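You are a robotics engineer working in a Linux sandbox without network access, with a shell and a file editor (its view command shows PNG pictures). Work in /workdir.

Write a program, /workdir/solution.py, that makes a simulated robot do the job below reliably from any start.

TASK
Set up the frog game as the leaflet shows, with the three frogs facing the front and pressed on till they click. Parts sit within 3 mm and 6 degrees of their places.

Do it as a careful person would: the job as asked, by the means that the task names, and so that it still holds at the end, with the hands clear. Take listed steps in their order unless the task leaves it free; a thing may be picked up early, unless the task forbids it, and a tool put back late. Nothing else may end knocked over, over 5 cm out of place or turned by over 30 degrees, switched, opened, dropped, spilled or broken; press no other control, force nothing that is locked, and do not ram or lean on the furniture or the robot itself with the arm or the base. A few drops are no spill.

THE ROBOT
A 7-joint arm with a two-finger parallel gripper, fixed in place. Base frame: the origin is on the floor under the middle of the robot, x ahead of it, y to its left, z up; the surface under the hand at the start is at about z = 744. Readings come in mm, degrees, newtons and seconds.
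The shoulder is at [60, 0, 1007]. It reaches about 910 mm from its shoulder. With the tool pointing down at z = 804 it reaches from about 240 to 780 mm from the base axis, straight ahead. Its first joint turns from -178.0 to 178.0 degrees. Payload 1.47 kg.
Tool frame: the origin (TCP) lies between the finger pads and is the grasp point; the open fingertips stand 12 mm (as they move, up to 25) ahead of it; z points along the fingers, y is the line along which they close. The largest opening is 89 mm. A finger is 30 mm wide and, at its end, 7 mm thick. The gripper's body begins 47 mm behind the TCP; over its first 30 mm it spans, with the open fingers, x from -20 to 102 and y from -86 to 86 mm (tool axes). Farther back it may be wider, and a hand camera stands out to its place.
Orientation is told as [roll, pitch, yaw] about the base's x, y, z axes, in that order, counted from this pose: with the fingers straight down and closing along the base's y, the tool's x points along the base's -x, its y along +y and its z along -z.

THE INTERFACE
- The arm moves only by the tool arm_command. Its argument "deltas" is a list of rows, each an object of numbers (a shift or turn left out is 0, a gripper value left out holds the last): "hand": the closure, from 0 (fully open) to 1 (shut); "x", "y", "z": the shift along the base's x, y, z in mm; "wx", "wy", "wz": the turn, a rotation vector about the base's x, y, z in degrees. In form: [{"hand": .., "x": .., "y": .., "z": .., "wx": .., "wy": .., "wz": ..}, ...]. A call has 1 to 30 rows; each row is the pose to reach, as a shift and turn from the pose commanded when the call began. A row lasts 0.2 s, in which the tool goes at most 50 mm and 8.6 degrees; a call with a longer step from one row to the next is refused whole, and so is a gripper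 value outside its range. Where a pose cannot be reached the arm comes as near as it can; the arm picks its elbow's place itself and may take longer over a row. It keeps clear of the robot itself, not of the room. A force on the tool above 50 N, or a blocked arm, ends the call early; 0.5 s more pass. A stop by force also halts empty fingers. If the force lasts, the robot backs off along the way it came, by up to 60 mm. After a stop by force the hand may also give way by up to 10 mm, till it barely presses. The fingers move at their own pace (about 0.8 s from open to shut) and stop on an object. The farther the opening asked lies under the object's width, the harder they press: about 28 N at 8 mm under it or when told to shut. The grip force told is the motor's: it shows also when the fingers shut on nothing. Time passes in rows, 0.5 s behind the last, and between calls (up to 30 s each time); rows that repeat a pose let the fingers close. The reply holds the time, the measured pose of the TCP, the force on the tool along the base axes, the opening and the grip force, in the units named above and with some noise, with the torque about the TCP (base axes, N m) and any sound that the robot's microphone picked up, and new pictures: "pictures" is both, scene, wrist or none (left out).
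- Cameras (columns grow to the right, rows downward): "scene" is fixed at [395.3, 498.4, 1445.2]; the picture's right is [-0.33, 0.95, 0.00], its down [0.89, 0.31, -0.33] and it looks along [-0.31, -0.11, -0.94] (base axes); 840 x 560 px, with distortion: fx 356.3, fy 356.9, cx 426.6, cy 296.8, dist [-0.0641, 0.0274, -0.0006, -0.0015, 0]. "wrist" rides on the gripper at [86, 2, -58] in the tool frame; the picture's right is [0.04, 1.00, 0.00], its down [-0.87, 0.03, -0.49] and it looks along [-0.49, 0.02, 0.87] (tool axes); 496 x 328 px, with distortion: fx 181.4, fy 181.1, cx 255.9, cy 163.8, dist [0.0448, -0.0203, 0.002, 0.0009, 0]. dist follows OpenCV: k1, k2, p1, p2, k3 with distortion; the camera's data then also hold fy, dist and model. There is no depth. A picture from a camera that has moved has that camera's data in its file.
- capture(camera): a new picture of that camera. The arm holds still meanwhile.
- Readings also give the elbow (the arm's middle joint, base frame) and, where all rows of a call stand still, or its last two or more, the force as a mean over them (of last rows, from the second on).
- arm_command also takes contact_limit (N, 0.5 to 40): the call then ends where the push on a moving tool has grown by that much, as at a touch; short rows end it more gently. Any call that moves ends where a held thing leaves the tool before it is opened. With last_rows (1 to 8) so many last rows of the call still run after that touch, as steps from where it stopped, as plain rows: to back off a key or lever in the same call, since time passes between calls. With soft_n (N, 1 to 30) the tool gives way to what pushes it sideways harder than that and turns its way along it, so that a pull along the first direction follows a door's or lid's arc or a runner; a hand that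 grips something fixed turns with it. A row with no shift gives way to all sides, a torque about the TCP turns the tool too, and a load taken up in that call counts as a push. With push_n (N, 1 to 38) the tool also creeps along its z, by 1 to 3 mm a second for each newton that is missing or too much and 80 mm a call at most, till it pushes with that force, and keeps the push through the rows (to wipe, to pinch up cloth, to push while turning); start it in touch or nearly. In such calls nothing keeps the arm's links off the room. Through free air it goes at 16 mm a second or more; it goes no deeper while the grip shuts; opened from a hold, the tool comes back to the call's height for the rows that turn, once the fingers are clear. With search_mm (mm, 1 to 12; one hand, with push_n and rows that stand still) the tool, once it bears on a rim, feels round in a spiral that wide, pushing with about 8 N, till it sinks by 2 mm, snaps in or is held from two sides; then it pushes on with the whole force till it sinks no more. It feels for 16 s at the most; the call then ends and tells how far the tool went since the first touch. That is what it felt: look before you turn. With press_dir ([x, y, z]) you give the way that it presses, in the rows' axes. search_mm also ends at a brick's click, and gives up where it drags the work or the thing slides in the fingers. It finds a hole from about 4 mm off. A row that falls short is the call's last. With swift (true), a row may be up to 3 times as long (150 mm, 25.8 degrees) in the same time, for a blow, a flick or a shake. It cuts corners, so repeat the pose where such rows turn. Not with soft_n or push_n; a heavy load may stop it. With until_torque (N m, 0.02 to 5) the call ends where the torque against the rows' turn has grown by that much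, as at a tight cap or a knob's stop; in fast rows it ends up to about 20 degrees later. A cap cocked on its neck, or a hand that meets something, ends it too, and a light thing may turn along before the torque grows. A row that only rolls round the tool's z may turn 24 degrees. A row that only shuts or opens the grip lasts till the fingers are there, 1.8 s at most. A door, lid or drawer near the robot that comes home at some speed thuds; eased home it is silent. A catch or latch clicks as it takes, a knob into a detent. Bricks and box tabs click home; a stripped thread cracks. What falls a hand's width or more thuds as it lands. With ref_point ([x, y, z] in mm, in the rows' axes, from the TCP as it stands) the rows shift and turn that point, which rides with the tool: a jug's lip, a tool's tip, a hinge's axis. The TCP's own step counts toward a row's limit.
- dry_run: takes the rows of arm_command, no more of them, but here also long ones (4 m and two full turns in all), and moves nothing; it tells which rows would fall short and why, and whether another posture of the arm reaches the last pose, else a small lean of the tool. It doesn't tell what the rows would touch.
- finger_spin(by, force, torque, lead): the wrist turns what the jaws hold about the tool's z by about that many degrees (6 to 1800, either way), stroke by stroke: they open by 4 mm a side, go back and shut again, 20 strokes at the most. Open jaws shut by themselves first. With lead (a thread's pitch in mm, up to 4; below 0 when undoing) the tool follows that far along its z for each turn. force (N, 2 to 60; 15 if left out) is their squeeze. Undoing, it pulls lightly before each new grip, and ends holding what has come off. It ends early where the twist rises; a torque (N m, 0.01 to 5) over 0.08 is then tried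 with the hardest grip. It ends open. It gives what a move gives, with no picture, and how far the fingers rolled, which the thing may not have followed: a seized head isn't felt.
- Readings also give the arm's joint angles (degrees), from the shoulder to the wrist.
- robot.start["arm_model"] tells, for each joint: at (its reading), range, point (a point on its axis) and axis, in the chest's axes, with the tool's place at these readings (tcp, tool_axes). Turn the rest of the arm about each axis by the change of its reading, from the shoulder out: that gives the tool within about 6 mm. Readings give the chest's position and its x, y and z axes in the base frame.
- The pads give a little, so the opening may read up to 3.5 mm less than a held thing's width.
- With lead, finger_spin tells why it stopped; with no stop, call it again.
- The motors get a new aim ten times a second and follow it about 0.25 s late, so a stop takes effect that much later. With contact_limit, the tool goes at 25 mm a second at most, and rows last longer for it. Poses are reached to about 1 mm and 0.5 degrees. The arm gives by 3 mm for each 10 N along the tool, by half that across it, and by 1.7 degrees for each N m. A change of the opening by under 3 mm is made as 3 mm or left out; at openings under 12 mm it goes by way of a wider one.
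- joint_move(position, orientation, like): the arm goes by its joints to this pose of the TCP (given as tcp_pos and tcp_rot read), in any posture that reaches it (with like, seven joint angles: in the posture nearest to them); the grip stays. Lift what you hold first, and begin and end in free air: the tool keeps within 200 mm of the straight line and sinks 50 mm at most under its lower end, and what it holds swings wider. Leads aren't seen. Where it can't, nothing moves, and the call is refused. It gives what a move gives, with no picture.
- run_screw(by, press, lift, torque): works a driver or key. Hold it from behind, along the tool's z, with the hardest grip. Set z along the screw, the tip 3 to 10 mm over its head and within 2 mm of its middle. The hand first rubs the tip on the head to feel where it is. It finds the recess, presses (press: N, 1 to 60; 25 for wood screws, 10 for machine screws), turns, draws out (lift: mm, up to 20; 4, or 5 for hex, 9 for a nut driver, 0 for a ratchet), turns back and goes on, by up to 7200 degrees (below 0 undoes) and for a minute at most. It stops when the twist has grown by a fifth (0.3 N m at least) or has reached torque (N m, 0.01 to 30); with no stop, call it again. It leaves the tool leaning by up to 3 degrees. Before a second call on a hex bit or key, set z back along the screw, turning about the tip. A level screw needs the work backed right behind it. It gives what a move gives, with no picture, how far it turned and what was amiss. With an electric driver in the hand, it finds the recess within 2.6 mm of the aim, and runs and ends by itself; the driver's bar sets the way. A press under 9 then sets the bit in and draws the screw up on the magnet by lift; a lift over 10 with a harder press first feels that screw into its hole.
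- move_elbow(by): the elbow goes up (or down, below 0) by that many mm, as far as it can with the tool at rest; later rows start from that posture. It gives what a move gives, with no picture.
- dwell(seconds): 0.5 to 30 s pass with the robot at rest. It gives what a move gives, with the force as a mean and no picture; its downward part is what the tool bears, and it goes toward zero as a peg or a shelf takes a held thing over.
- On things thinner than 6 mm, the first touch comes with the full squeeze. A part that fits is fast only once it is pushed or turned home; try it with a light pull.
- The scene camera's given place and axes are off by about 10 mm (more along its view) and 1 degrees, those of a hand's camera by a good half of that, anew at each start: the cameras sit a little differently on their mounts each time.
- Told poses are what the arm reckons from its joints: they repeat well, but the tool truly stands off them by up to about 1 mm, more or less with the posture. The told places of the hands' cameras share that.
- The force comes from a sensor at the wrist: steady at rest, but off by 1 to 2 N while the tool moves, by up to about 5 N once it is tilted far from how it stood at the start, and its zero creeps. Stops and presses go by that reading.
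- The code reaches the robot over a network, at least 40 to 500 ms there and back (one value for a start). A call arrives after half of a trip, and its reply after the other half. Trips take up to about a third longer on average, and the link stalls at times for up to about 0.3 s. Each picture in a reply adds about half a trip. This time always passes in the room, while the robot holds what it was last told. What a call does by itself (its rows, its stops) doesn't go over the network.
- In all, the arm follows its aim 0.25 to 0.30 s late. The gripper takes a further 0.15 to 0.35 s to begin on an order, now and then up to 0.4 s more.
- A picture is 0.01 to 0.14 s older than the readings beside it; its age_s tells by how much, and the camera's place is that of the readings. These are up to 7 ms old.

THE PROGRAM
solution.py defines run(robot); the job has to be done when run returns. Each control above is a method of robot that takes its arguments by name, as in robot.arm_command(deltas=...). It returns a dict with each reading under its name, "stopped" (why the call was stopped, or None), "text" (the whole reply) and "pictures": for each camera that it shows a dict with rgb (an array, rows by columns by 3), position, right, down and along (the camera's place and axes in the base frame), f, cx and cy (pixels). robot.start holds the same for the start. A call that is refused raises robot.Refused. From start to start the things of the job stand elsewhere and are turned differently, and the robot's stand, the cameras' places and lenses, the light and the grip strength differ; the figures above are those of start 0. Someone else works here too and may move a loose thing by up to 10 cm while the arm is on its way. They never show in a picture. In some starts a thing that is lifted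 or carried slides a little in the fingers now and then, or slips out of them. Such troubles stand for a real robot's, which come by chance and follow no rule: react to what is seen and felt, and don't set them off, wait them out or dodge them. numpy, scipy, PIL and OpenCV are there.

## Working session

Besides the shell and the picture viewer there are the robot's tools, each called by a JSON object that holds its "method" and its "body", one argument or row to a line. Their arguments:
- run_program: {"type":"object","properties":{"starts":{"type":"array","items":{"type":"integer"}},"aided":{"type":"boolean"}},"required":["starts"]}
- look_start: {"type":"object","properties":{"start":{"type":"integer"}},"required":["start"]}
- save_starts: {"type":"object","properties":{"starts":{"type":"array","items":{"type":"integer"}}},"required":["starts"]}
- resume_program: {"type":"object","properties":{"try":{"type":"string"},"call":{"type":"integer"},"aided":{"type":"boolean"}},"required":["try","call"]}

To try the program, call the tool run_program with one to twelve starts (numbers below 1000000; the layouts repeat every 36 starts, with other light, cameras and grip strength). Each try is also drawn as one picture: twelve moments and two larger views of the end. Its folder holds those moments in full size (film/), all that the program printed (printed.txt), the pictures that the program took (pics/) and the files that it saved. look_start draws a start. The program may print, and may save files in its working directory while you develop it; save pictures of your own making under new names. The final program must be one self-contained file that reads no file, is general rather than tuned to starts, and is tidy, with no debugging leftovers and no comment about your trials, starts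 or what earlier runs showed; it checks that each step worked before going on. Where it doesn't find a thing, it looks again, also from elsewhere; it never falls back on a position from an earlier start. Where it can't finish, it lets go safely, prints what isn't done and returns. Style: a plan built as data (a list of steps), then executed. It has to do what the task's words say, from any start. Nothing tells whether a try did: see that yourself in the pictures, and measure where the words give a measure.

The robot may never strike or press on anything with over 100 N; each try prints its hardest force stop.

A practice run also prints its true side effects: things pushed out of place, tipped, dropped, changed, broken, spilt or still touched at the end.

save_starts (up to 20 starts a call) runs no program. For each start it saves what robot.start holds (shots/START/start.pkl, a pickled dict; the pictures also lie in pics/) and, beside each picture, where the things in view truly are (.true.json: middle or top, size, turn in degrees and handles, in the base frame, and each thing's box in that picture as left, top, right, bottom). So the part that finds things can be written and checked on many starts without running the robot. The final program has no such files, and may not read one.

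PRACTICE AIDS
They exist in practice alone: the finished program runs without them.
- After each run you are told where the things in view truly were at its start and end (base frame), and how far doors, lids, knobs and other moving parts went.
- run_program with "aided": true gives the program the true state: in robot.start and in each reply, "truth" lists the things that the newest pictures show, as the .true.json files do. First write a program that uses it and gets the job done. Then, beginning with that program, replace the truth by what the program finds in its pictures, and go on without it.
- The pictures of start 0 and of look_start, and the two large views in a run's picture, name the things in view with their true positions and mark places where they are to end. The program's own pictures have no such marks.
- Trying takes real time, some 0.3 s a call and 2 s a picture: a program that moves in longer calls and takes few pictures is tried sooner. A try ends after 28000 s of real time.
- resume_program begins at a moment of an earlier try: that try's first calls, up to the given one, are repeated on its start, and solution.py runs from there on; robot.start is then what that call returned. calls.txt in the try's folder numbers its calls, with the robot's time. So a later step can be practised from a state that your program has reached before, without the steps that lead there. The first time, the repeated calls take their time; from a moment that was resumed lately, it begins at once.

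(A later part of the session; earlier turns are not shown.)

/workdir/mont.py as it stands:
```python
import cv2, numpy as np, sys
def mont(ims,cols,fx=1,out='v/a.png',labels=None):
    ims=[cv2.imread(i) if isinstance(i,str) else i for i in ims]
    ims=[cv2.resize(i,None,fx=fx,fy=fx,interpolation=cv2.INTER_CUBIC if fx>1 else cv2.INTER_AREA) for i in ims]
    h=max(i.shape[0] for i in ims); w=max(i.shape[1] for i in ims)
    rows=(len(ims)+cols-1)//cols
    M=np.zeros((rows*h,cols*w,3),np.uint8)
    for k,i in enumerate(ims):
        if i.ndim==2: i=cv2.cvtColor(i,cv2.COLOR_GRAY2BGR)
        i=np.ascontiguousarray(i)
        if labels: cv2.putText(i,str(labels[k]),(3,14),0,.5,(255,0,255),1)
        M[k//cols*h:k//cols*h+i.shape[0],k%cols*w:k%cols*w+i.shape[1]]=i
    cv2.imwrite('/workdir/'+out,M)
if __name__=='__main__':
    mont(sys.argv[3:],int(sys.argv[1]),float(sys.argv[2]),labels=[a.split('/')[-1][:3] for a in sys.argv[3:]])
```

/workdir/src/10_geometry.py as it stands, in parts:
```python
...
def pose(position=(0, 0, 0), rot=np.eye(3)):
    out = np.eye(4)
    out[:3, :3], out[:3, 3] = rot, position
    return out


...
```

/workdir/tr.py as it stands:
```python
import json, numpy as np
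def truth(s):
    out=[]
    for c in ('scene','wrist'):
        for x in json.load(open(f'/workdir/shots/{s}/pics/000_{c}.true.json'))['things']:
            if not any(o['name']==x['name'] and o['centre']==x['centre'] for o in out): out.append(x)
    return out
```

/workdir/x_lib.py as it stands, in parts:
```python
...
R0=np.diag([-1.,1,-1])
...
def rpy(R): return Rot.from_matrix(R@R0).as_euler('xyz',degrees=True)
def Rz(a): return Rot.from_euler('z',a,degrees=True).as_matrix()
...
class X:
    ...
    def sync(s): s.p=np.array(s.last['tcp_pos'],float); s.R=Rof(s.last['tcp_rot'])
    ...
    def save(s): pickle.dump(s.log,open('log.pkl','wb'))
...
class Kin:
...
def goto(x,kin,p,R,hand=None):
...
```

View /workdir/v/a.png

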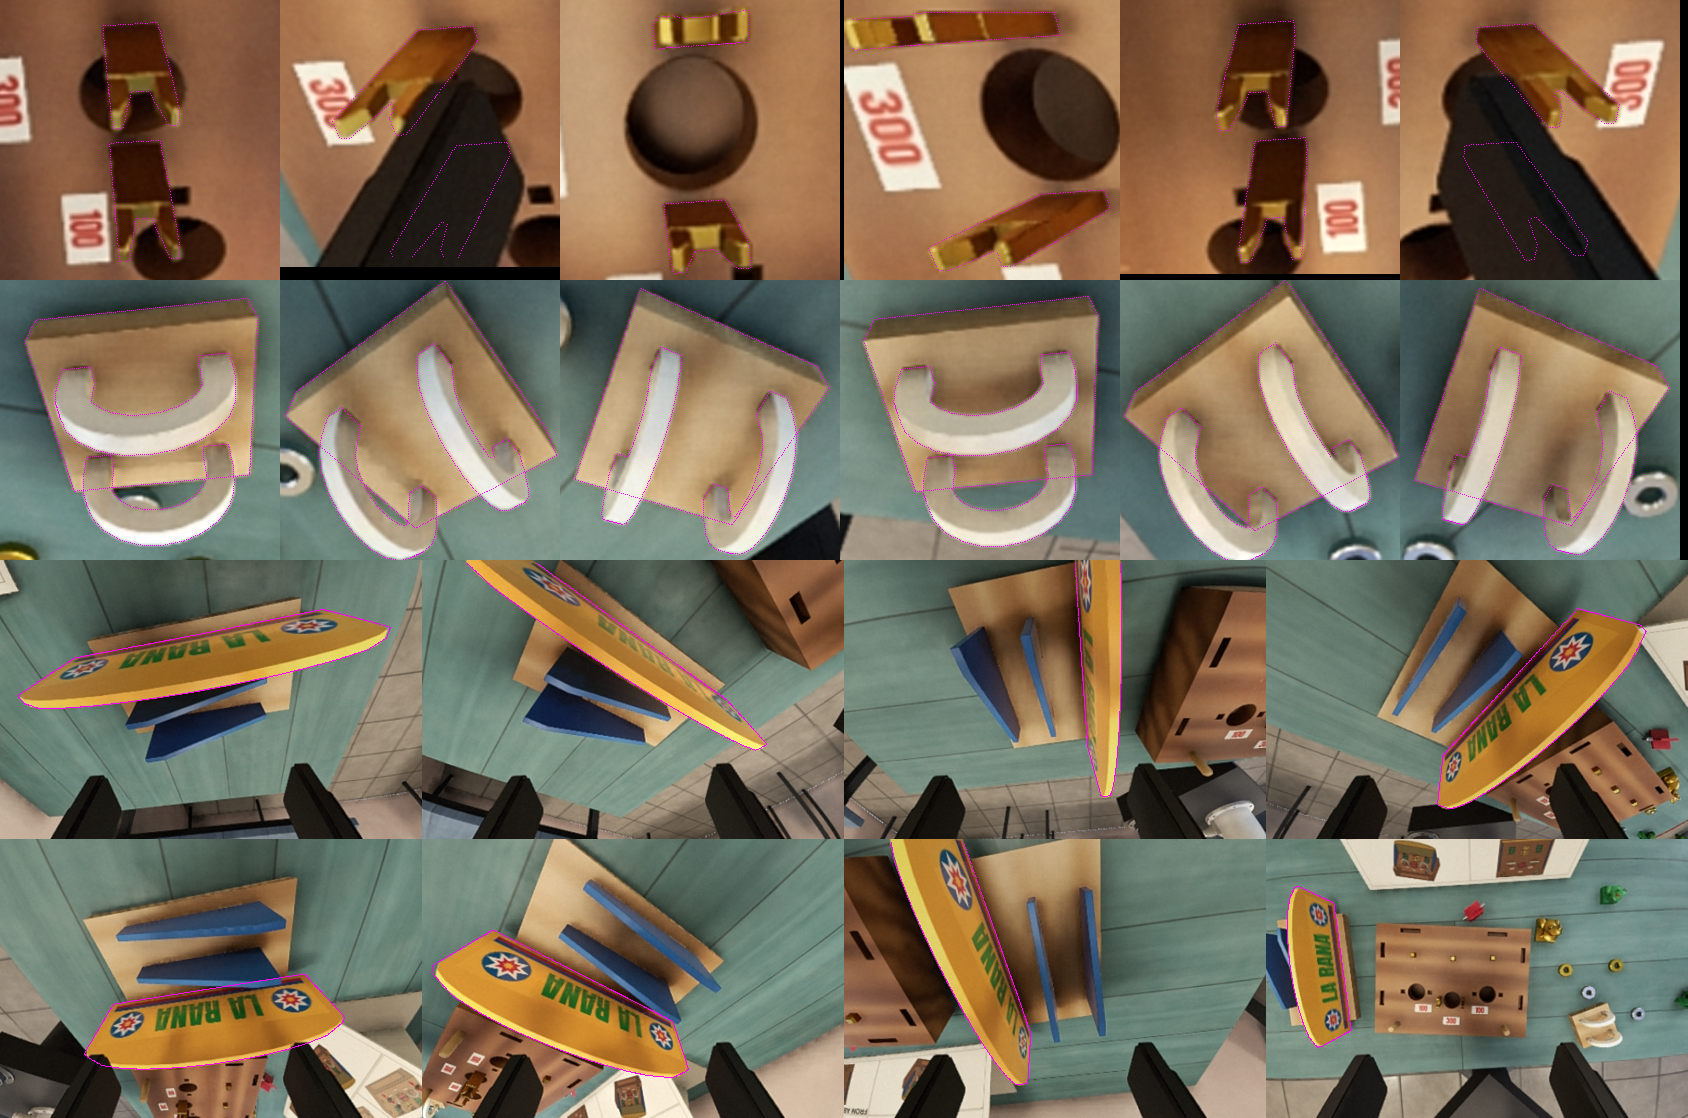

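```bash
cd /workdir
cat > x1.py <<'E'
def run(robot):
    x=X(robot); kin=Kin(robot.start); x.lastm=robot.start
    s=.9274; top=799.18; z0=top-70*s; by=-50.4
    def Bp(u,v,w=0): return np.array([274.66,421.43,top])+Rz(by)@[u*s,v*s,w*s]
    def ahead(g): return 12+np.sqrt(55**2-(35.5-(89-g)/2)**2)-42
    def pr(tag,r):
        x.last=x.lastm=r; x.sync()
        extra=[l for l in r['text'].split('\n') if l.split(':')[0] not in ('t','tcp_pos','tcp_rot','force','ft_torque','finger_gap','gripper_force','joint angles','elbow','chest position','chest axes',"joints allow a turn about the tool's z of")]
        print(tag,r['t'],r['tcp_pos'],r['tcp_rot'],r['force'],r['ft_torque'],r['finger_gap'],r['gripper_force'],r['stopped'],extra); return r
    def cmd(tag,rows,**k): return pr(tag,robot.arm_command(deltas=rows,**k))
    def pic(tag,cam='wrist'):
        r=robot.arm_command(deltas=[{}],pictures=cam); r=dict(r); r['tag']=tag; x.log.append(r); x.save()
    def fine(p,R):
        for i in range(2):
            d=np.r_[p-x.p,Rot.from_matrix(R@x.R.T).as_rotvec(degrees=True)]
            cmd('fine %s'%d.round(2),[dict(zip(('x','y','z','wx','wy','wz'),map(float,d)))]*2)
    def down(d,lim): 
        n=int(d/40)+1
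        return cmd('down',[dict(z=-d*i/n) for i in range(1,n+1)],contact_limit=lim)
    def up(d): pr('up',goto(x,kin,x.p+[0,0,d],x.R))
    def hand(g): return cmd('hand %d'%g,[dict(hand=1-g/89)])
    R=Rz(by-90)@R0
    goto(x,kin,Bp(0,15,90),R)
    for g in (89,70,50,35,20,8,0): hand(g); pic('gap')
    hand(8); goto(x,kin,Bp(0,15,45),R); down(30,3); cmd('still',[{}]*3); up(40)
    def job(tag,p,yaw,tip,w,q,yaw2,depth,push):
        h=tip+ahead(w); R=Rz(yaw)@R0
        goto(x,kin,np.r_[x.p[:2],z0+260],x.R)
        goto(x,kin,np.r_[p[:2],z0+260],R,1-(w+20)/89); goto(x,kin,np.array(p)+[0,0,h+50],R); fine(np.array(p)+[0,0,h+50],R); down(50,4); pic(tag+' open'); hand(0); cmd('still',[{}]*3); pic(tag+' shut'); up(30); pic(tag+' up')
        up(z0+290-x.p[2]); R=Rz(yaw2)@R0
        goto(x,kin,np.r_[q[:2],z0+290],R); pic(tag+' high','both'); goto(x,kin,q+[0,0,h+depth+6],R); fine(q+[0,0,h+depth+6],R); pic(tag+' hover')
        print('goal z',q[2]+h)
        down(depth+9,4); cmd('still',[{}]*3)
        if push: cmd('push',[{}]*10,push_n=push); cmd('still',[{}]*3)
        pic(tag+' in'); hand(w+14); up(70); pic(tag+' done')
    job('small',(643.26,288.74,z0),-47-90,3,34*s,Bp(82,52),by-90,10,30)
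    job('large',(493.12,340.75,z0),-53.7-90,3,46*s,Bp(0,48),by-90,10,36)
    job('wheel',(414.4,488.9,z0),-12.4+180,2,27*s,Bp(0,-40,26.5-14),by+180,14,0)
    job('arch',np.array([406.74,116.84,z0+20*s])+Rz(-27.14)@[0,24*s,0],-27.14+180,33*s,8*s,Bp(-75,-25),by+180,14,10)
    job('ring',(458.2,246.5,z0),by-90,2,30*s,Bp(-112,-94),by-90,36,0)
    job('back',(129.26,622.12,z0+20*s),-132.59,80,8*s,Bp(0,102),by,14,10)
    job('side',np.array([91.08,660.18,z0+20*s]),47.37+180,25,8*s,Bp(-146,10),by-90,14,10)
    pic('end','both')
E
cat x_lib.py x1.py > solution.py
```

```text
(no output)
```

{"method": "run_program", "body": {
  "starts": [2],
  "aided": true
}}

```text
start 2: the program crashed; ended at 54 s after 34 calls; force stops 0; side effects: none; picture: runs/006_start2/film.png
truly, at the start (base frame, mm): yellow back board middle [130.0, 623.0, 799.0], turned -133.0 degrees; blue side board middle [92.0, 660.0, 781.0], turned 47.0 degrees; blue side board middle [52.0, 697.0, 781.0], turned 47.0 degrees; red paddle wheel middle [415.0, 489.0, 747.0], turned -13.0 degrees; white arch middle [397.0, 96.0, 768.0], turned 153.0 degrees; white arch middle [417.0, 136.0, 768.0], turned 153.0 degrees; gold throwing ring middle [459.0, 246.0, 738.0], turned -52.0 degrees; gold throwing ring middle [542.0, 168.0, 738.0], turned -89.0 degrees; silver throwing ring middle [455.0, 172.0, 738.0], turned -84.0 degrees; silver throwing ring middle [495.0, 52.0, 738.0], turned 24.0 degrees; large gold frog middle [492.0, 339.0, 763.0], turned -54.0 degrees; small green frog middle [643.0, 287.0, 756.0], turned -47.0 degrees; small green frog middle [603.0, -13.0, 750.0], turned 12.0 degrees; arch holder middle [407.0, 116.0, 743.0], turned -27.0 degrees
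truly, at the end (base frame, mm): yellow back board middle [130.0, 623.0, 799.0], turned -133.0 degrees; blue side board middle [92.0, 660.0, 781.0], turned 47.0 degrees; blue side board middle [52.0, 697.0, 781.0], turned 47.0 degrees; red paddle wheel middle [415.0, 489.0, 747.0], turned -13.0 degrees; white arch middle [397.0, 96.0, 768.0], turned 153.0 degrees; white arch middle [417.0, 136.0, 768.0], turned 153.0 degrees; gold throwing ring middle [459.0, 246.0, 738.0], turned -52.0 degrees; gold throwing ring middle [542.0, 168.0, 738.0], turned -89.0 degrees; silver throwing ring middle [455.0, 172.0, 738.0], turned -84.0 degrees; silver throwing ring middle [495.0, 52.0, 738.0], turned 24.0 degrees; large gold frog middle [492.0, 339.0, 763.0], turned -54.0 degrees; small green frog middle [707.0, 245.0, 744.0], turned -168.0 degrees; small green frog middle [603.0, -13.0, 750.0], turned 12.0 degrees; arch holder middle [407.0, 116.0, 743.0], turned -27.0 degrees; leaflet middle [529.0, 608.0, 874.0], turned -45.0 degrees; frog game base middle [275.0, 421.0, 783.0], turned -51.0 degrees
 None ['mean force: [-0.3, 0.1, -0.09]']
up 30.9 [285.1, 430.5, 863.5] [0.2, 0.3, -140.3] [-0.3, 0.0, -0.6] [0.01, -0.04, -0.01] 7.9 0.0 None []
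fine [ 0.06 -0.56  0.24 -0.08 -0.35  0.2 ] 41.5 [643.7, 287.8, 811.9] [0.2, -0.1, -136.7] [0.0, -0.1, -0.9] [0.03, 0.01, -0.01] 51.7 0.1 None []
fine [-0.44  0.94 -0.06  0.21  0.06 -0.3 ] 42.5 [643.2, 289.1, 811.9] [0.2, -0.1, -137.3] [-0.1, -0.1, -0.5] [0.02, -0.01, -0.01] 51.7 0.2 None []
down 45.2 [643.6, 289.3, 761.7] [0.1, 0.3, -137.2] [-0.2, 0.0, 0.0] [0.01, -0.04, -0.01] 51.7 0.0 None []
hand 0 48.0 [643.1, 289.0, 761.9] [0.0, 0.3, -137.2] [-0.2, -0.3, -0.5] [0.03, 0.0, -0.01] 31.9 27.9 None ['mean force: [-0.11, -0.18, -0.41]']
still 49.3 [643.1, 289.0, 761.9] [0.0, 0.3, -137.2] [-0.1, -0.3, -0.5] [0.03, 0.01, -0.01] 31.9 27.4 None ['mean force: [-0.16, -0.29, -0.46]']
up 51.6 [643.0, 289.2, 792.7] [0.1, 0.3, -137.2] [0.2, 0.3, -1.4] [-0.04, 0.03, 0.0] 31.9 27.6 None []
STOP [ 643.     289.2   1024.262] [ 26.  41.  -0.  50.  -0.  89. -16.] t: 54.2
tcp_pos: [643.7, 288.9, 911.0]
tcp_rot: [-0.1, 0.3, -136.7]
force: [0.2, 0.3, -1.0]
ft_torque: [-0.04, 0.03, 0.0]
finger_gap: 0.0
gripper_force: 22.8
joint angles: [28.6, 39.2, -3.5, 70.7, 2.6, 69.9, -18.3]
elbow: [260.2, 104.9, 1201.0]
joints allow a turn about the tool's z of: [210.0, -170.0]
chest position: [0.0, 0.1, 1007.0]
chest axes: [[1.0, 0.0, -0.0001], [0.0, 1.0, 0.0], [0.0001, 0.0, 1.0]]
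stopped in row 5: the held thing left the tool; the commanded pose is now the measured one
Traceback (most recent call last):
  File "solution.py", line 123, in run
    job('small',(643.26,288.74,z0),-47-90,3,34*s,Bp(82,52),by-90,10,30)
    ~~~^^^^^^^^^^^^^^^^^^^^^^^^^^^^^^^^^^^^^^^^^^^^^^^^^^^^^^^^^^^^^^^^
  File "solution.py", line 117, in job
    up(z0+290-x.p[2]); R=Rz(yaw2)@R0
    ~~^^^^^^^^^^^^^^^
  File "solution.py", line 107, in up
    def up(d): pr('up',goto(x,kin,x.p+[0,0,d],x.R))
               ~~^^^^^^^^^^^^^^^^^^^^^^^^^^^^^^^^^^
  File "solution.py", line 94, in pr
    x.last=x.lastm=r; x.sync()
                      ~~~~~~^^
  File "solution.py", line 14, in sync
    def sync(s): s.p=np.array(s.last['tcp_pos'],float); s.R=Rof(s.last['tcp_rot'])
                              ~~~~~~^^^^^^^^^^^
TypeError: 'NoneType' object is not subscriptable
```

```bash
cd /workdir; head -9 runs/006_start2/printed.txt; python3 - <<'E'
import pickle
from mont import *
L=pickle.load(open('runs/006_start2/log.pkl','rb'))
mont([r['pictures']['wrist']['rgb'][100:,60:430,::-1] for r in L[:1]+L[2:4]+L[5:]],4,1.15)
E
```

```text
hand 89 8.9 [285.1, 429.7, 882.8] [-0.1, -0.3, -140.3] [-0.3, -0.3, -0.1] [0.06, -0.04, 0.0] 88.9 0.0 None ['mean force: [-0.18, -0.35, -0.18]']
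hand 70 11.2 [285.1, 429.7, 882.7] [-0.1, -0.3, -140.3] [-0.2, -0.4, -0.3] [0.07, -0.02, 0.0] 70.0 0.0 None ['mean force: [-0.2, -0.32, -0.22]']
hand 50 13.3 [285.1, 429.7, 882.7] [-0.1, -0.3, -140.3] [-0.2, -0.3, -0.3] [0.07, -0.03, 0.0] 49.9 0.0 None ['mean force: [-0.19, -0.3, -0.28]']
hand 35 15.5 [285.1, 429.7, 882.7] [-0.1, -0.3, -140.3] [-0.2, -0.4, -0.2] [0.08, -0.02, 0.0] 34.8 0.1 None ['mean force: [-0.22, -0.31, -0.28]']
hand 20 17.9 [285.1, 429.7, 882.7] [-0.1, -0.3, -140.3] [-0.1, -0.2, -0.4] [0.05, -0.01, 0.0] 20.0 0.1 None ['mean force: [-0.19, -0.29, -0.29]']
hand 8 20.2 [285.1, 429.7, 882.8] [-0.1, -0.3, -140.3] [-0.3, -0.3, -0.3] [0.06, -0.03, 0.0] 7.9 0.0 None ['mean force: [-0.21, -0.28, -0.32]']
hand 0 22.5 [285.1, 429.7, 882.7] [-0.1, -0.3, -140.3] [-0.2, -0.4, -0.3] [0.08, -0.02, 0.0] 0.0 22.4 None ['mean force: [-0.23, -0.29, -0.34]']
hand 8 24.7 [285.1, 429.7, 882.7] [-0.1, -0.3, -140.3] [-0.3, -0.2, -0.3] [0.04, -0.04, 0.0] 7.9 0.1 None ['mean force: [-0.21, -0.3, -0.31]']
down 28.1 [285.7, 431.1, 824.0] [-0.2, 0.2, -140.3] [-0.2, 0.3, 0.1] [0.0, -0.05, 0.0] 7.9 0.2 stopped in row 1: the force on the tool changed by as much as was asked; the commanded pose now lies on the row's line, as far along as the tool got ["stopped in row 1: the force on the tool changed by as much as was asked; the commanded pose now lies on the row's line, as far along as the tool got"]
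```

View /workdir/v/a.png

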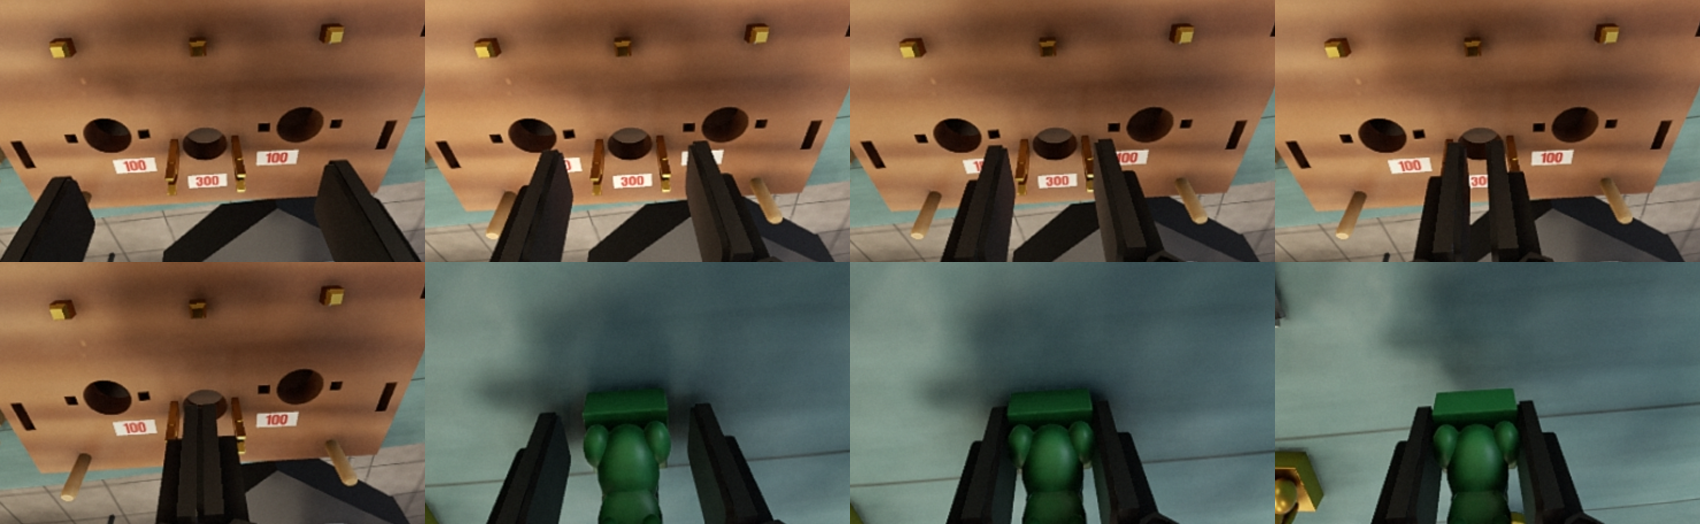

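View /workdir/runs/006_start2/film.png

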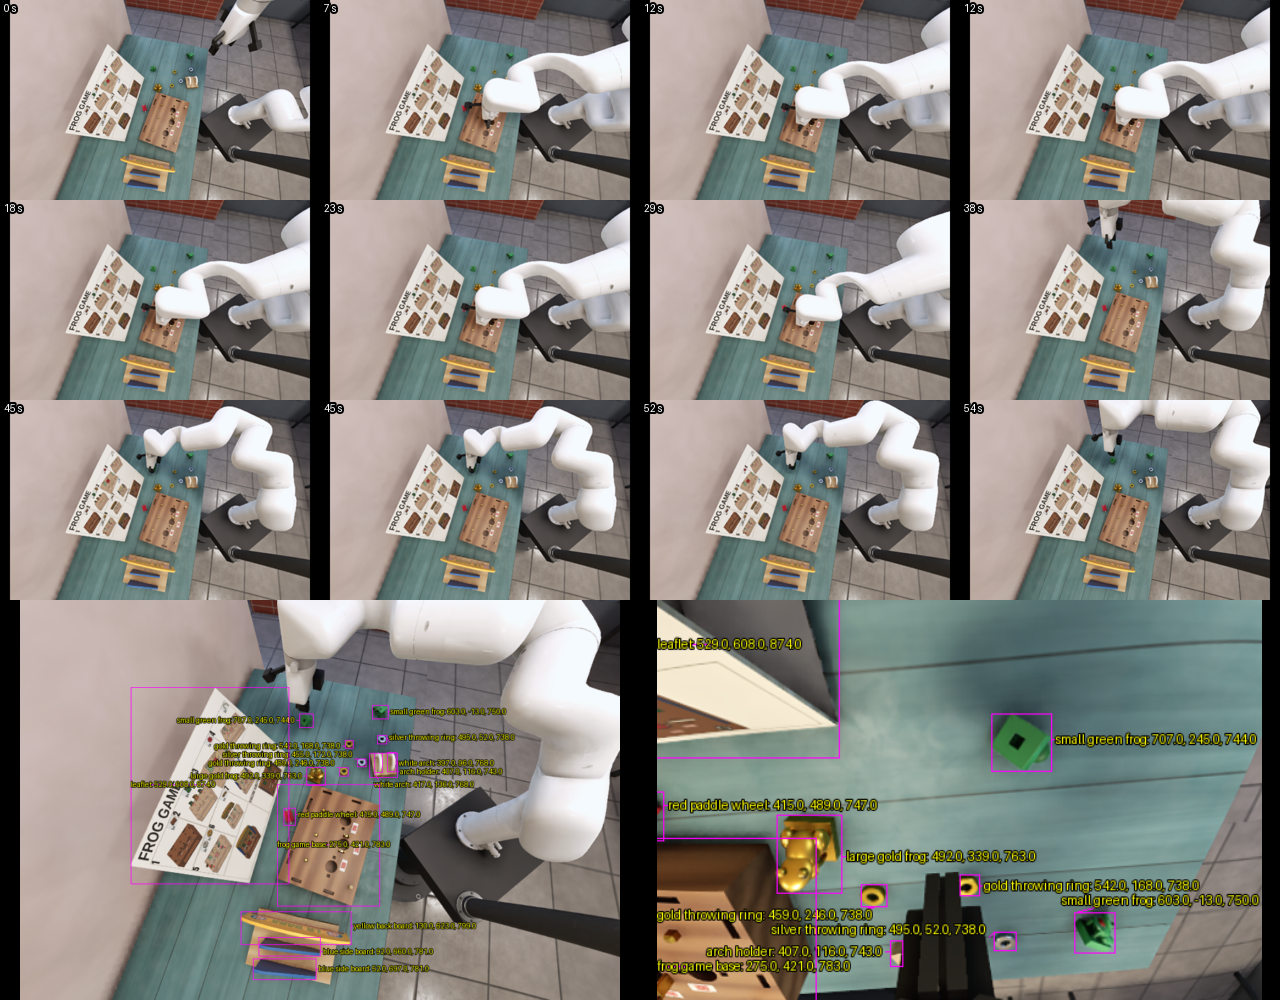

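```bash
cd /workdir
python3 - <<'E'
s=open('x1.py').read()
a=s.index("    for g in (89,70"); b=s.index("    def job")
s=s[:a]+'''    acc=np.r_[x.p,rpy(x.R)]
    for d in [dict(x=.05)]*3+[dict(x=.3)]*3+[dict(x=-.3)]*2+[dict(x=1)]*2+[dict(z=-1)]*3+[dict(z=-3)]*3+[dict(z=10)]*3+[dict(z=-10)]*3+[dict(wz=.2)]*3+[{}]*2:
        r=robot.arm_command(deltas=[d]*2); acc+=[d.get(k,0) for k in ('x','y','z','wx','wy','wz')]
        print(d,(np.r_[r['tcp_pos'],r['tcp_rot']]-acc).round(1))
    pr('',r)
'''+s[b:]
open('x1.py','w').write(s)
E
cat x_lib.py x1.py > solution.py
```

```text
(no output)
```

{"method": "save_starts", "body": {
  "starts": [38,74]
}}

```text
shots/38: start.pkl, pics/000_scene.true.json, pics/000_wrist.true.json
shots/74: start.pkl, pics/000_scene.true.json, pics/000_wrist.true.json
```

```bash
cd /workdir; python3 - <<'E'
from tr import *
import pickle
for s in (2,38,74):
    print([(t['name'][:6],t['centre'],t['size'][0],t['yaw'],t['tilt']) for t in truth(s) if 'frog' in t['name'] or 'back' in t['name']], pickle.load(open(f'shots/{s}/start.pkl','rb'))['tcp_pos'])
E
```

```text
[('yellow', [130.0, 623.0, 799.0], 279.0, -133.0, 0), ('large ', [492.0, 339.0, 763.0], 45.0, -54.0, 0), ('small ', [643.0, 287.0, 756.0], 32.0, -47.0, 0), ('small ', [603.0, -13.0, 750.0], 32.0, 12.0, 90)] [377.2, 106.8, 1091.9]
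[('yellow', [130.0, 623.0, 799.0], 279.0, -133.0, 0), ('large ', [492.0, 339.0, 763.0], 45.0, -54.0, 0), ('small ', [643.0, 287.0, 756.0], 32.0, -47.0, 0), ('small ', [603.0, -13.0, 750.0], 32.0, 12.0, 90)] [389.6, -42.3, 1114.3]
[('yellow', [130.0, 623.0, 799.0], 279.0, -133.0, 0), ('large ', [492.0, 339.0, 763.0], 45.0, -54.0, 0), ('small ', [643.0, 287.0, 756.0], 32.0, -47.0, 0), ('small ', [603.0, -13.0, 750.0], 32.0, 12.0, 90), ('frog g', [275.0, 421.0, 783.0], 297.0, -51.0, 0)] [189.0, 381.3, 1014.7]
```

{"method": "run_program", "body": {
  "starts": [74],
  "aided": true
}}

```text
start 74: the program ran to its end; ended at 373 s after 215 calls; force stops 0; side effects: none; picture: runs/008_start74/film.png
truly, at the start (base frame, mm): yellow back board middle [130.0, 623.0, 799.0], turned -133.0 degrees; blue side board middle [92.0, 660.0, 781.0], turned 47.0 degrees; blue side board middle [52.0, 697.0, 781.0], turned 47.0 degrees; red paddle wheel middle [415.0, 489.0, 747.0], turned -13.0 degrees; white arch middle [397.0, 96.0, 768.0], turned 153.0 degrees; white arch middle [417.0, 136.0, 768.0], turned 153.0 degrees; gold throwing ring middle [459.0, 246.0, 738.0], turned -52.0 degrees; gold throwing ring middle [542.0, 168.0, 738.0], turned -89.0 degrees; silver throwing ring middle [455.0, 172.0, 738.0], turned -84.0 degrees; silver throwing ring middle [495.0, 52.0, 738.0], turned 24.0 degrees; large gold frog middle [492.0, 339.0, 763.0], turned -54.0 degrees; small green frog middle [643.0, 287.0, 756.0], turned -47.0 degrees; small green frog middle [603.0, -13.0, 750.0], turned 12.0 degrees; frog game base middle [275.0, 421.0, 783.0], turned -51.0 degrees; slotted board holder middle [91.0, 659.0, 743.0], turned -43.0 degrees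; arch holder middle [407.0, 116.0, 743.0], turned -27.0 degrees
truly, at the end (base frame, mm): yellow back board middle [400.0, 531.0, 773.0], turned -50.0 degrees; blue side board middle [197.0, 533.0, 827.0], turned 40.0 degrees; blue side board middle [52.0, 697.0, 781.0], turned 47.0 degrees; white arch middle [397.0, 97.0, 768.0], turned 153.0 degrees; white arch middle [213.0, 460.0, 815.0], turned 130.0 degrees; gold throwing ring middle [142.0, 446.0, 803.0], turned -53.0 degrees; gold throwing ring middle [542.0, 168.0, 738.0], turned -89.0 degrees; silver throwing ring middle [455.0, 172.0, 738.0], turned -84.0 degrees; silver throwing ring middle [495.0, 52.0, 738.0], turned 24.0 degrees; large gold frog middle [308.0, 449.0, 829.0], turned -50.0 degrees; small green frog middle [360.0, 393.0, 821.0], turned -50.0 degrees; small green frog middle [603.0, -13.0, 750.0], turned 12.0 degrees; frog game base middle [275.0, 422.0, 783.0], turned -50.0 degrees; slotted board holder middle [91.0, 659.0, 743.0], turned -43.0 degrees; leaflet middle [533.0, 611.0, 874.0], turned -45.0 degrees
.0, 917.4] [0.3, 0.0, -50.0] [0.3, -0.1, -0.3] [0.01, 0.05, 0.0] 21.6 0.1 None ['mean force: [0.22, -0.17, -0.26]']
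up 317.9 [347.6, 481.7, 981.1] [0.3, 0.1, -49.9] [0.2, 0.0, -0.3] [-0.01, 0.03, 0.0] 21.6 0.1 None []
fine [ 0.48  0.28 -0.15 -0.29  0.13  0.07] 332.9 [91.6, 660.0, 851.8] [0.1, -0.3, -132.7] [0.3, -0.1, -0.3] [0.01, 0.04, -0.01] 27.6 0.0 None []
fine [-0.52  0.18  0.75  0.29 -0.13  0.07] 334.0 [91.1, 660.3, 852.9] [-0.1, 0.3, -132.6] [0.2, 0.0, -0.4] [0.02, 0.02, -0.01] 27.6 0.1 None []
down 336.7 [90.6, 660.1, 802.8] [-0.1, 0.3, -132.6] [0.3, -0.3, -0.3] [0.03, 0.03, 0.0] 27.6 0.1 None []
hand 0 339.3 [90.7, 660.1, 803.1] [0.0, 0.3, -132.7] [0.7, -0.7, -0.2] [-0.03, 0.01, -0.03] 7.7 27.7 None ['mean force: [0.5, -0.41, -0.28]']
still 340.5 [90.7, 660.1, 803.1] [0.0, 0.3, -132.7] [1.0, -0.7, -0.4] [-0.04, 0.01, -0.04] 7.7 27.6 None ['mean force: [0.95, -0.75, -0.33]']
up 343.6 [90.5, 660.3, 833.0] [-0.1, 0.3, -132.2] [0.1, -0.1, -0.6] [0.01, 0.02, -0.01] 7.7 28.2 None []
up 347.9 [90.7, 659.9, 1024.1] [0.1, 0.4, -132.7] [0.3, -0.2, -0.6] [0.02, 0.04, -0.01] 7.2 28.0 None []
fine [ 0.2  -0.63  0.82  0.15  0.13 -0.3 ] 356.9 [195.4, 532.2, 869.1] [0.2, -0.1, -140.6] [0.5, -0.1, -0.7] [0.01, 0.08, -0.01] 7.2 28.6 None []
fine [ 0.1  -0.53 -0.18  0.22  0.05  0.2 ] 358.0 [196.2, 531.1, 869.2] [-0.3, 0.1, -140.6] [0.2, -0.3, -0.7] [0.03, 0.04, -0.01] 7.2 27.7 None []
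goal z 848.9249693381958
down 360.9 [196.9, 532.2, 849.7] [-0.3, 0.3, -140.6] [0.8, 0.3, 0.3] [0.08, -0.01, -0.03] 7.2 28.0 stopped in row 1: the force on the tool changed by as much as was asked; the commanded pose now lies on the row's line, as far along as the tool got ["stopped in row 1: the force on the tool changed by as much as was asked; the commanded pose now lies on the row's line, as far along as the tool got"]
still 362.1 [196.9, 532.2, 849.7] [-0.3, 0.3, -140.6] [2.7, 1.5, -0.6] [0.07, -0.02, -0.01] 7.2 27.5 None ['mean force: [2.12, 1.22, -0.4]']
push 364.8 [196.8, 532.4, 849.6] [-0.3, 0.4, -140.6] [1.1, -2.6, 11.3] [-0.31, 0.22, 0.04] 7.2 28.3 None ['mean force: [1.26, -2.14, 9.34]']
still 366.1 [196.8, 532.4, 849.6] [-0.3, 0.4, -140.6] [1.1, -3.1, 11.4] [-0.24, 0.15, 0.03] 7.2 27.8 None ['mean force: [1.02, -2.61, 10.64]']
hand 21 368.8 [196.8, 532.3, 849.5] [-0.3, 0.4, -140.6] [0.4, -0.2, -0.2] [0.02, 0.05, -0.02] 21.1 0.1 None ['mean force: [0.58, -0.05, -0.16]']
up 371.1 [196.1, 531.4, 913.0] [-0.5, 0.0, -140.6] [0.3, -0.3, -0.3] [0.03, 0.06, -0.02] 21.1 0.0 None []
```

```bash
cd /workdir; d=$(ls -d runs/*_start74|tail -1); echo $d; sed -e 's/the force on the tool changed by as much as was asked; the commanded pose now lies on the row.s line, as far along as the tool got/TOUCH/g' -e 's/None//; s/stopped in row//g; s/mean force/mf/' $d/printed.txt | grep -v '^fine\|^up' | cut -c1-330
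```

```text
runs/008_start74
{'x': 0.05} [-0.2  0.   0.1  0.   0.1  0. ]
{'x': 0.05} [-0.3  0.   0.1  0.   0.   0. ]
{'x': 0.05} [-0.4  0.   0.1  0.   0.   0. ]
{'x': 0.3} [-0.7  0.   0.1  0.   0.   0. ]
{'x': 0.3} [0.  0.1 0.3 0.  0.  0. ]
{'x': 0.3} [-0.4  0.1  0.4  0.   0.   0. ]
{'x': -0.3} [-0.1  0.1  0.4  0.   0.   0. ]
{'x': -0.3} [0.2 0.1 0.4 0.  0.  0. ]
{'x': 1} [-0.8  0.1  0.4  0.   0.   0. ]
{'x': 1} [-0.5 -0.4  0.2  0.   0.   0. ]
{'z': -1} [-0.6 -0.4  0.3  0.   0.   0. ]
{'z': -1} [-0.5 -0.3  0.4  0.   0.   0. ]
{'z': -1} [-0.5 -0.3  0.5  0.   0.   0. ]
{'z': -3} [-0.4  0.1  0.2  0.   0.   0. ]
{'z': -3} [-0.2 -0.3  0.1  0.   0.   0. ]
{'z': -3} [-0.6 -0.1  0.2  0.   0.   0. ]
{'z': 10} [-0.6 -0.3  1.2  0.   0.1  0. ]
{'z': 10} [-0.2 -0.4  0.9  0.   0.1  0. ]
{'z': 10} [-0.2 -0.1  0.7  0.   0.1  0. ]
{'z': -10} [-0.2 -0.3  0.8  0.   0.   0. ]
{'z': -10} [-0.1 -0.2  0.7  0.   0.   0. ]
{'z': -10} [-0.1  0.   0.5  0.   0.   0. ]
{'wz': 0.2} [-0.1  0.   0.6  0.   0.1 -0.2]
{'wz': 0.2} [-0.1  0.   0.6  0.   0.   0.1]
{'wz': 0.2} [-0.1  0.   0.6  0.   0.  -0.1]
{} [-0.1  0.   0.6  0.   0.  -0.1]
{} [-0.1  0.   0.6  0.   0.  -0.1]
 34.9 [288.3, 430.5, 870.8] [-0.1, -0.2, -139.9] [0.0, -0.1, 0.2] [0.01, 0.01, 0.0] 88.8 0.0  ['mf: [0.05, -0.07, 0.19]']
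down 49.6 [643.4, 288.5, 761.3] [0.0, -0.3, -136.9] [0.0, 0.0, 0.1] [-0.02, 0.01, 0.0] 52.1 0.2  []
hand 0 52.1 [643.6, 288.3, 761.6] [0.0, -0.3, -136.9] [0.0, -0.1, 0.2] [-0.04, 0.01, 0.01] 31.9 27.7  ['mf: [0.12, 0.03, 0.14]']
still 53.4 [643.6, 288.3, 761.6] [0.1, -0.3, -136.9] [0.2, -0.1, 0.2] [-0.03, 0.02, 0.01] 31.9 27.6  ['mf: [0.2, -0.12, 0.15]']
goal z 826.762267728265
down 74.0 [361.1, 393.4, 827.8] [0.3, 0.3, -140.5] [2.5, 1.1, 0.6] [-0.02, -0.01, 0.0] 31.9 27.3  1: TOUCH [" 1: TOUCH"]
still 75.3 [361.1, 393.4, 827.8] [0.4, 0.2, -140.6] [3.0, -0.3, 0.5] [-0.01, -0.02, 0.0] 31.9 28.0  ['mf: [2.83, 0.27, 0.58]']
push 78.0 [362.4, 393.7, 823.9] [0.1, 0.6, -140.4] [-5.6, -10.5, 30.2] [-0.24, 0.26, -0.12] 31.9 28.0  ['mf: [-3.97, -9.06, 24.45]', 'heard: snap']
still 79.3 [362.4, 393.7, 823.9] [0.1, 0.6, -140.4] [-5.4, -10.6, 30.1] [-0.23, 0.27, -0.11] 31.9 27.8  ['mf: [-5.57, -10.64, 30.09]']
hand 45 82.4 [362.3, 393.6, 823.7] [0.1, 0.5, -140.5] [0.1, 0.3, -0.1] [-0.04, 0.02, 0.01] 45.6 0.0  ['mf: [0.33, 0.13, 0.17]']
down 97.1 [493.8, 340.6, 761.0] [-0.2, -0.3, -144.0] [0.1, 0.2, -0.1] [-0.05, 0.02, 0.0] 62.9 0.0  []
hand 0 99.9 [493.5, 340.7, 761.3] [-0.2, -0.3, -144.1] [0.7, 0.4, -0.1] [-0.02, 0.04, 0.01] 44.4 28.4  ['mf: [0.15, -0.16, 0.19]']
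still 101.2 [493.3, 340.7, 761.3] [-0.2, -0.4, -144.1] [0.0, -0.1, -0.1] [0.04, -0.01, 0.0] 44.4 27.7  ['mf: [0.23, 0.04, 0.2]']
goal z 825.7800575369093
down 118.6 [310.0, 449.5, 827.7] [-0.3, 0.1, -140.2] [0.9, -0.1, -0.1] [-0.07, 0.0, 0.01] 44.4 28.5  1: TOUCH [" 1: TOUCH"]
still 119.9 [309.8, 449.4, 827.7] [-0.3, 0.1, -140.3] [2.5, 0.8, -0.5] [-0.02, -0.02, 0.0] 44.4 28.1  ['mf: [2.1, 0.67, -0.47]']
push 122.6 [311.3, 451.2, 822.6] [-0.1, 0.1, -140.3] [-3.1, -9.6, 31.3] [-0.81, -0.06, -0.03] 44.4 28.1  ['mf: [-2.41, -10.4, 26.81]']
still 123.9 [311.3, 451.2, 822.6] [-0.1, 0.3, -140.3] [-1.9, -12.6, 39.1] [-0.71, 0.31, -0.26] 44.4 27.7  ['mf: [-3.02, -12.43, 33.71]']
hand 56 127.0 [310.9, 450.9, 822.8] [0.0, 0.0, -140.2] [0.1, 0.1, -0.1] [-0.01, 0.03, 0.0] 56.4 0.1  ['mf: [0.27, 0.0, -0.38]']
down 142.0 [414.7, 489.4, 768.7] [0.1, 0.0, 167.9] [1.3, 1.1, -0.2] [-0.02, 0.06, 0.04] 45.1 0.1  2: TOUCH [" 2: TOUCH"]
hand 0 144.7 [413.9, 489.3, 768.2] [-0.1, 0.3, 168.0] [0.1, -0.1, 0.0] [0.01, 0.02, 0.0] 0.0 23.3  ['mf: [0.78, 0.44, -0.02]']
still 146.0 [414.0, 489.4, 768.3] [-0.1, 0.3, 168.0] [0.0, 0.1, -0.1] [-0.01, 0.01, 0.0] 0.0 22.3  ['mf: [0.04, -0.05, -0.06]']
goal z 837.6597508328664
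down 165.1 [246.3, 397.7, 835.2] [0.2, -0.1, 129.4] [0.2, 0.3, 0.0] [-0.04, 0.04, 0.0] 0.0 22.7  []
still 166.4 [246.1, 397.7, 835.0] [0.2, -0.1, 129.4] [0.2, 0.2, 0.1] [-0.02, 0.04, 0.0] 0.0 23.0  ['mf: [0.13, 0.07, 0.05]']
hand 39 168.8 [246.1, 397.7, 835.0] [0.2, -0.1, 129.4] [0.1, 0.0, 0.1] [0.0, 0.03, 0.01] 38.9 0.0  ['mf: [0.13, 0.07, 0.02]']
down 185.8 [416.4, 136.5, 807.7] [-0.2, 0.1, 152.8] [0.0, -0.1, 0.0] [0.0, -0.01, 0.0] 26.9 0.1  []
hand 0 188.4 [416.7, 136.5, 808.1] [-0.3, 0.1, 152.8] [0.1, -0.1, 0.1] [0.0, 0.01, 0.0] 7.7 28.1  ['mf: [0.1, -0.03, 0.04]']
still 189.6 [416.7, 136.5, 808.1] [-0.3, 0.1, 152.8] [-0.1, -0.1, -0.1] [0.0, 0.0, 0.0] 7.7 28.2  ['mf: [0.1, -0.02, 0.05]']
goal z 854.5291693381957
down 211.3 [212.8, 460.9, 864.8] [-0.5, -0.2, 129.7] [0.2, -0.1, -0.3] [0.0, 0.02, -0.01] 7.7 28.2  1: TOUCH [" 1: TOUCH"]
still 212.6 [212.8, 460.5, 865.2] [-0.6, -0.5, 129.8] [-0.7, 1.8, -0.1] [0.07, 0.09, -0.01] 7.7 28.3  ['mf: [-0.3, 0.78, -0.28]']
push 215.3 [213.0, 461.6, 854.5] [-0.6, -0.2, 129.6] [-2.4, -1.3, 9.5] [-0.24, -0.04, -0.14] 7.7 28.4  ['mf: [-1.76, -0.37, 7.03]']
still 216.6 [213.1, 461.6, 854.5] [-0.6, -0.3, 129.6] [-2.1, -1.4, 9.5] [-0.2, 0.01, -0.14] 7.7 28.0  ['mf: [-2.13, -1.35, 9.45]']
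hand 21 219.4 [213.1, 461.6, 854.5] [-0.6, -0.3, 129.7] [0.3, 0.1, -0.2] [-0.02, 0.03, 0.0] 21.6 0.2  ['mf: [0.04, 0.26, 0.08]']
down 236.8 [457.6, 245.9, 761.2] [-0.2, 0.3, -140.5] [0.3, 0.0, 0.0] [0.0, 0.04, 0.0] 47.5 0.1  []
hand 0 239.8 [457.8, 246.1, 761.5] [-0.2, 0.4, -140.5] [0.3, 0.0, 0.0] [0.02, 0.02, 0.01] 29.5 27.8  ['mf: [0.23, 0.02, 0.06]']
still 241.1 [457.8, 246.0, 761.5] [-0.2, 0.4, -140.5] [0.2, 0.1, 0.2] [-0.01, 0.02, 0.01] 29.5 28.0  ['mf: [0.23, 0.12, 0.13]']
goal z 825.9603074014741
down 261.8 [141.5, 446.3, 826.2] [0.1, -0.2, -140.4] [0.0, -0.2, 0.3] [0.0, 0.01, 0.0] 29.5 27.4  2: TOUCH [" 2: TOUCH"]
still 263.1 [141.5, 446.4, 826.2] [0.1, -0.2, -140.4] [0.1, -0.3, 0.0] [0.02, 0.02, -0.01] 29.5 27.9  ['mf: [0.17, -0.22, 0.06]']
hand 41 265.4 [141.5, 446.4, 826.2] [0.1, -0.2, -140.4] [0.2, -0.1, -0.2] [0.01, 0.04, -0.01] 41.5 0.1  ['mf: [0.17, -0.05, -0.13]']
down 282.3 [128.7, 621.7, 857.8] [-0.1, 0.1, -132.8] [0.3, 0.2, -0.2] [-0.03, 0.04, 0.0] 27.6 0.0  []
hand 0 284.8 [128.5, 621.9, 858.1] [0.1, 0.1, -132.9] [0.1, -1.8, 0.2] [-0.07, -0.08, -0.12] 7.7 28.6  ['mf: [0.35, -0.42, 0.11]']
still 286.1 [128.5, 622.0, 858.1] [0.1, 0.1, -133.0] [0.3, -2.0, 0.1] [-0.1, -0.04, -0.13] 7.7 27.4  ['mf: [0.21, -1.91, 0.19]']
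goal z 903.9249693381958
down 306.8 [348.2, 482.2, 917.5] [0.4, 0.0, -50.0] [0.8, -0.1, -0.5] [0.01, 0.03, -0.01] 7.2 28.1  1: TOUCH [" 1: TOUCH"]
still 308.1 [347.9, 482.4, 917.5] [0.3, 0.0, -50.0] [0.3, -0.1, -0.2] [0.11, 0.15, 0.0] 7.2 27.8  ['mf: [0.29, -0.14, -0.09]']
push 310.8 [348.7, 483.1, 917.5] [0.3, 0.0, -50.0] [-0.3, -2.7, 8.6] [-0.15, 0.22, 0.02] 7.2 27.8  ['mf: [-0.28, -2.48, 7.84]']
still 312.1 [348.7, 483.1, 917.5] [0.4, 0.0, -50.0] [-0.2, -2.7, 8.5] [-0.15, 0.19, 0.02] 7.2 28.2  ['mf: [-0.24, -2.69, 8.58]']
hand 21 315.2 [348.6, 483.0, 917.4] [0.3, 0.0, -50.0] [0.3, -0.1, -0.3] [0.01, 0.05, 0.0] 21.6 0.1  ['mf: [0.22, -0.17, -0.26]']
down 336.7 [90.6, 660.1, 802.8] [-0.1, 0.3, -132.6] [0.3, -0.3, -0.3] [0.03, 0.03, 0.0] 27.6 0.1  []
hand 0 339.3 [90.7, 660.1, 803.1] [0.0, 0.3, -132.7] [0.7, -0.7, -0.2] [-0.03, 0.01, -0.03] 7.7 27.7  ['mf: [0.5, -0.41, -0.28]']
still 340.5 [90.7, 660.1, 803.1] [0.0, 0.3, -132.7] [1.0, -0.7, -0.4] [-0.04, 0.01, -0.04] 7.7 27.6  ['mf: [0.95, -0.75, -0.33]']
goal z 848.9249693381958
down 360.9 [196.9, 532.2, 849.7] [-0.3, 0.3, -140.6] [0.8, 0.3, 0.3] [0.08, -0.01, -0.03] 7.2 28.0  1: TOUCH [" 1: TOUCH"]
still 362.1 [196.9, 532.2, 849.7] [-0.3, 0.3, -140.6] [2.7, 1.5, -0.6] [0.07, -0.02, -0.01] 7.2 27.5  ['mf: [2.12, 1.22, -0.4]']
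push 364.8 [196.8, 532.4, 849.6] [-0.3, 0.4, -140.6] [1.1, -2.6, 11.3] [-0.31, 0.22, 0.04] 7.2 28.3  ['mf: [1.26, -2.14, 9.34]']
still 366.1 [196.8, 532.4, 849.6] [-0.3, 0.4, -140.6] [1.1, -3.1, 11.4] [-0.24, 0.15, 0.03] 7.2 27.8  ['mf: [1.02, -2.61, 10.64]']
hand 21 368.8 [196.8, 532.3, 849.5] [-0.3, 0.4, -140.6] [0.4, -0.2, -0.2] [0.02, 0.05, -0.02] 21.1 0.1  ['mf: [0.58, -0.05, -0.16]']
```

```bash
cd /workdir
python3 - <<'E'
import pickle
from mont import *
L=pickle.load(open('runs/008_start74/log.pkl','rb'))
T=['large shut','large hover','large in','wheel open','arch up','arch hover','ring up','ring hover','back up','back hover','side up','side hover']
mont([r['pictures']['wrist']['rgb'][40:,90:410,::-1] for t in T for r in L if r['tag']==t],4,1.3,labels=T)
print(L[0]['pictures']['wrist']['f'])
E
```

```text
138.3
```

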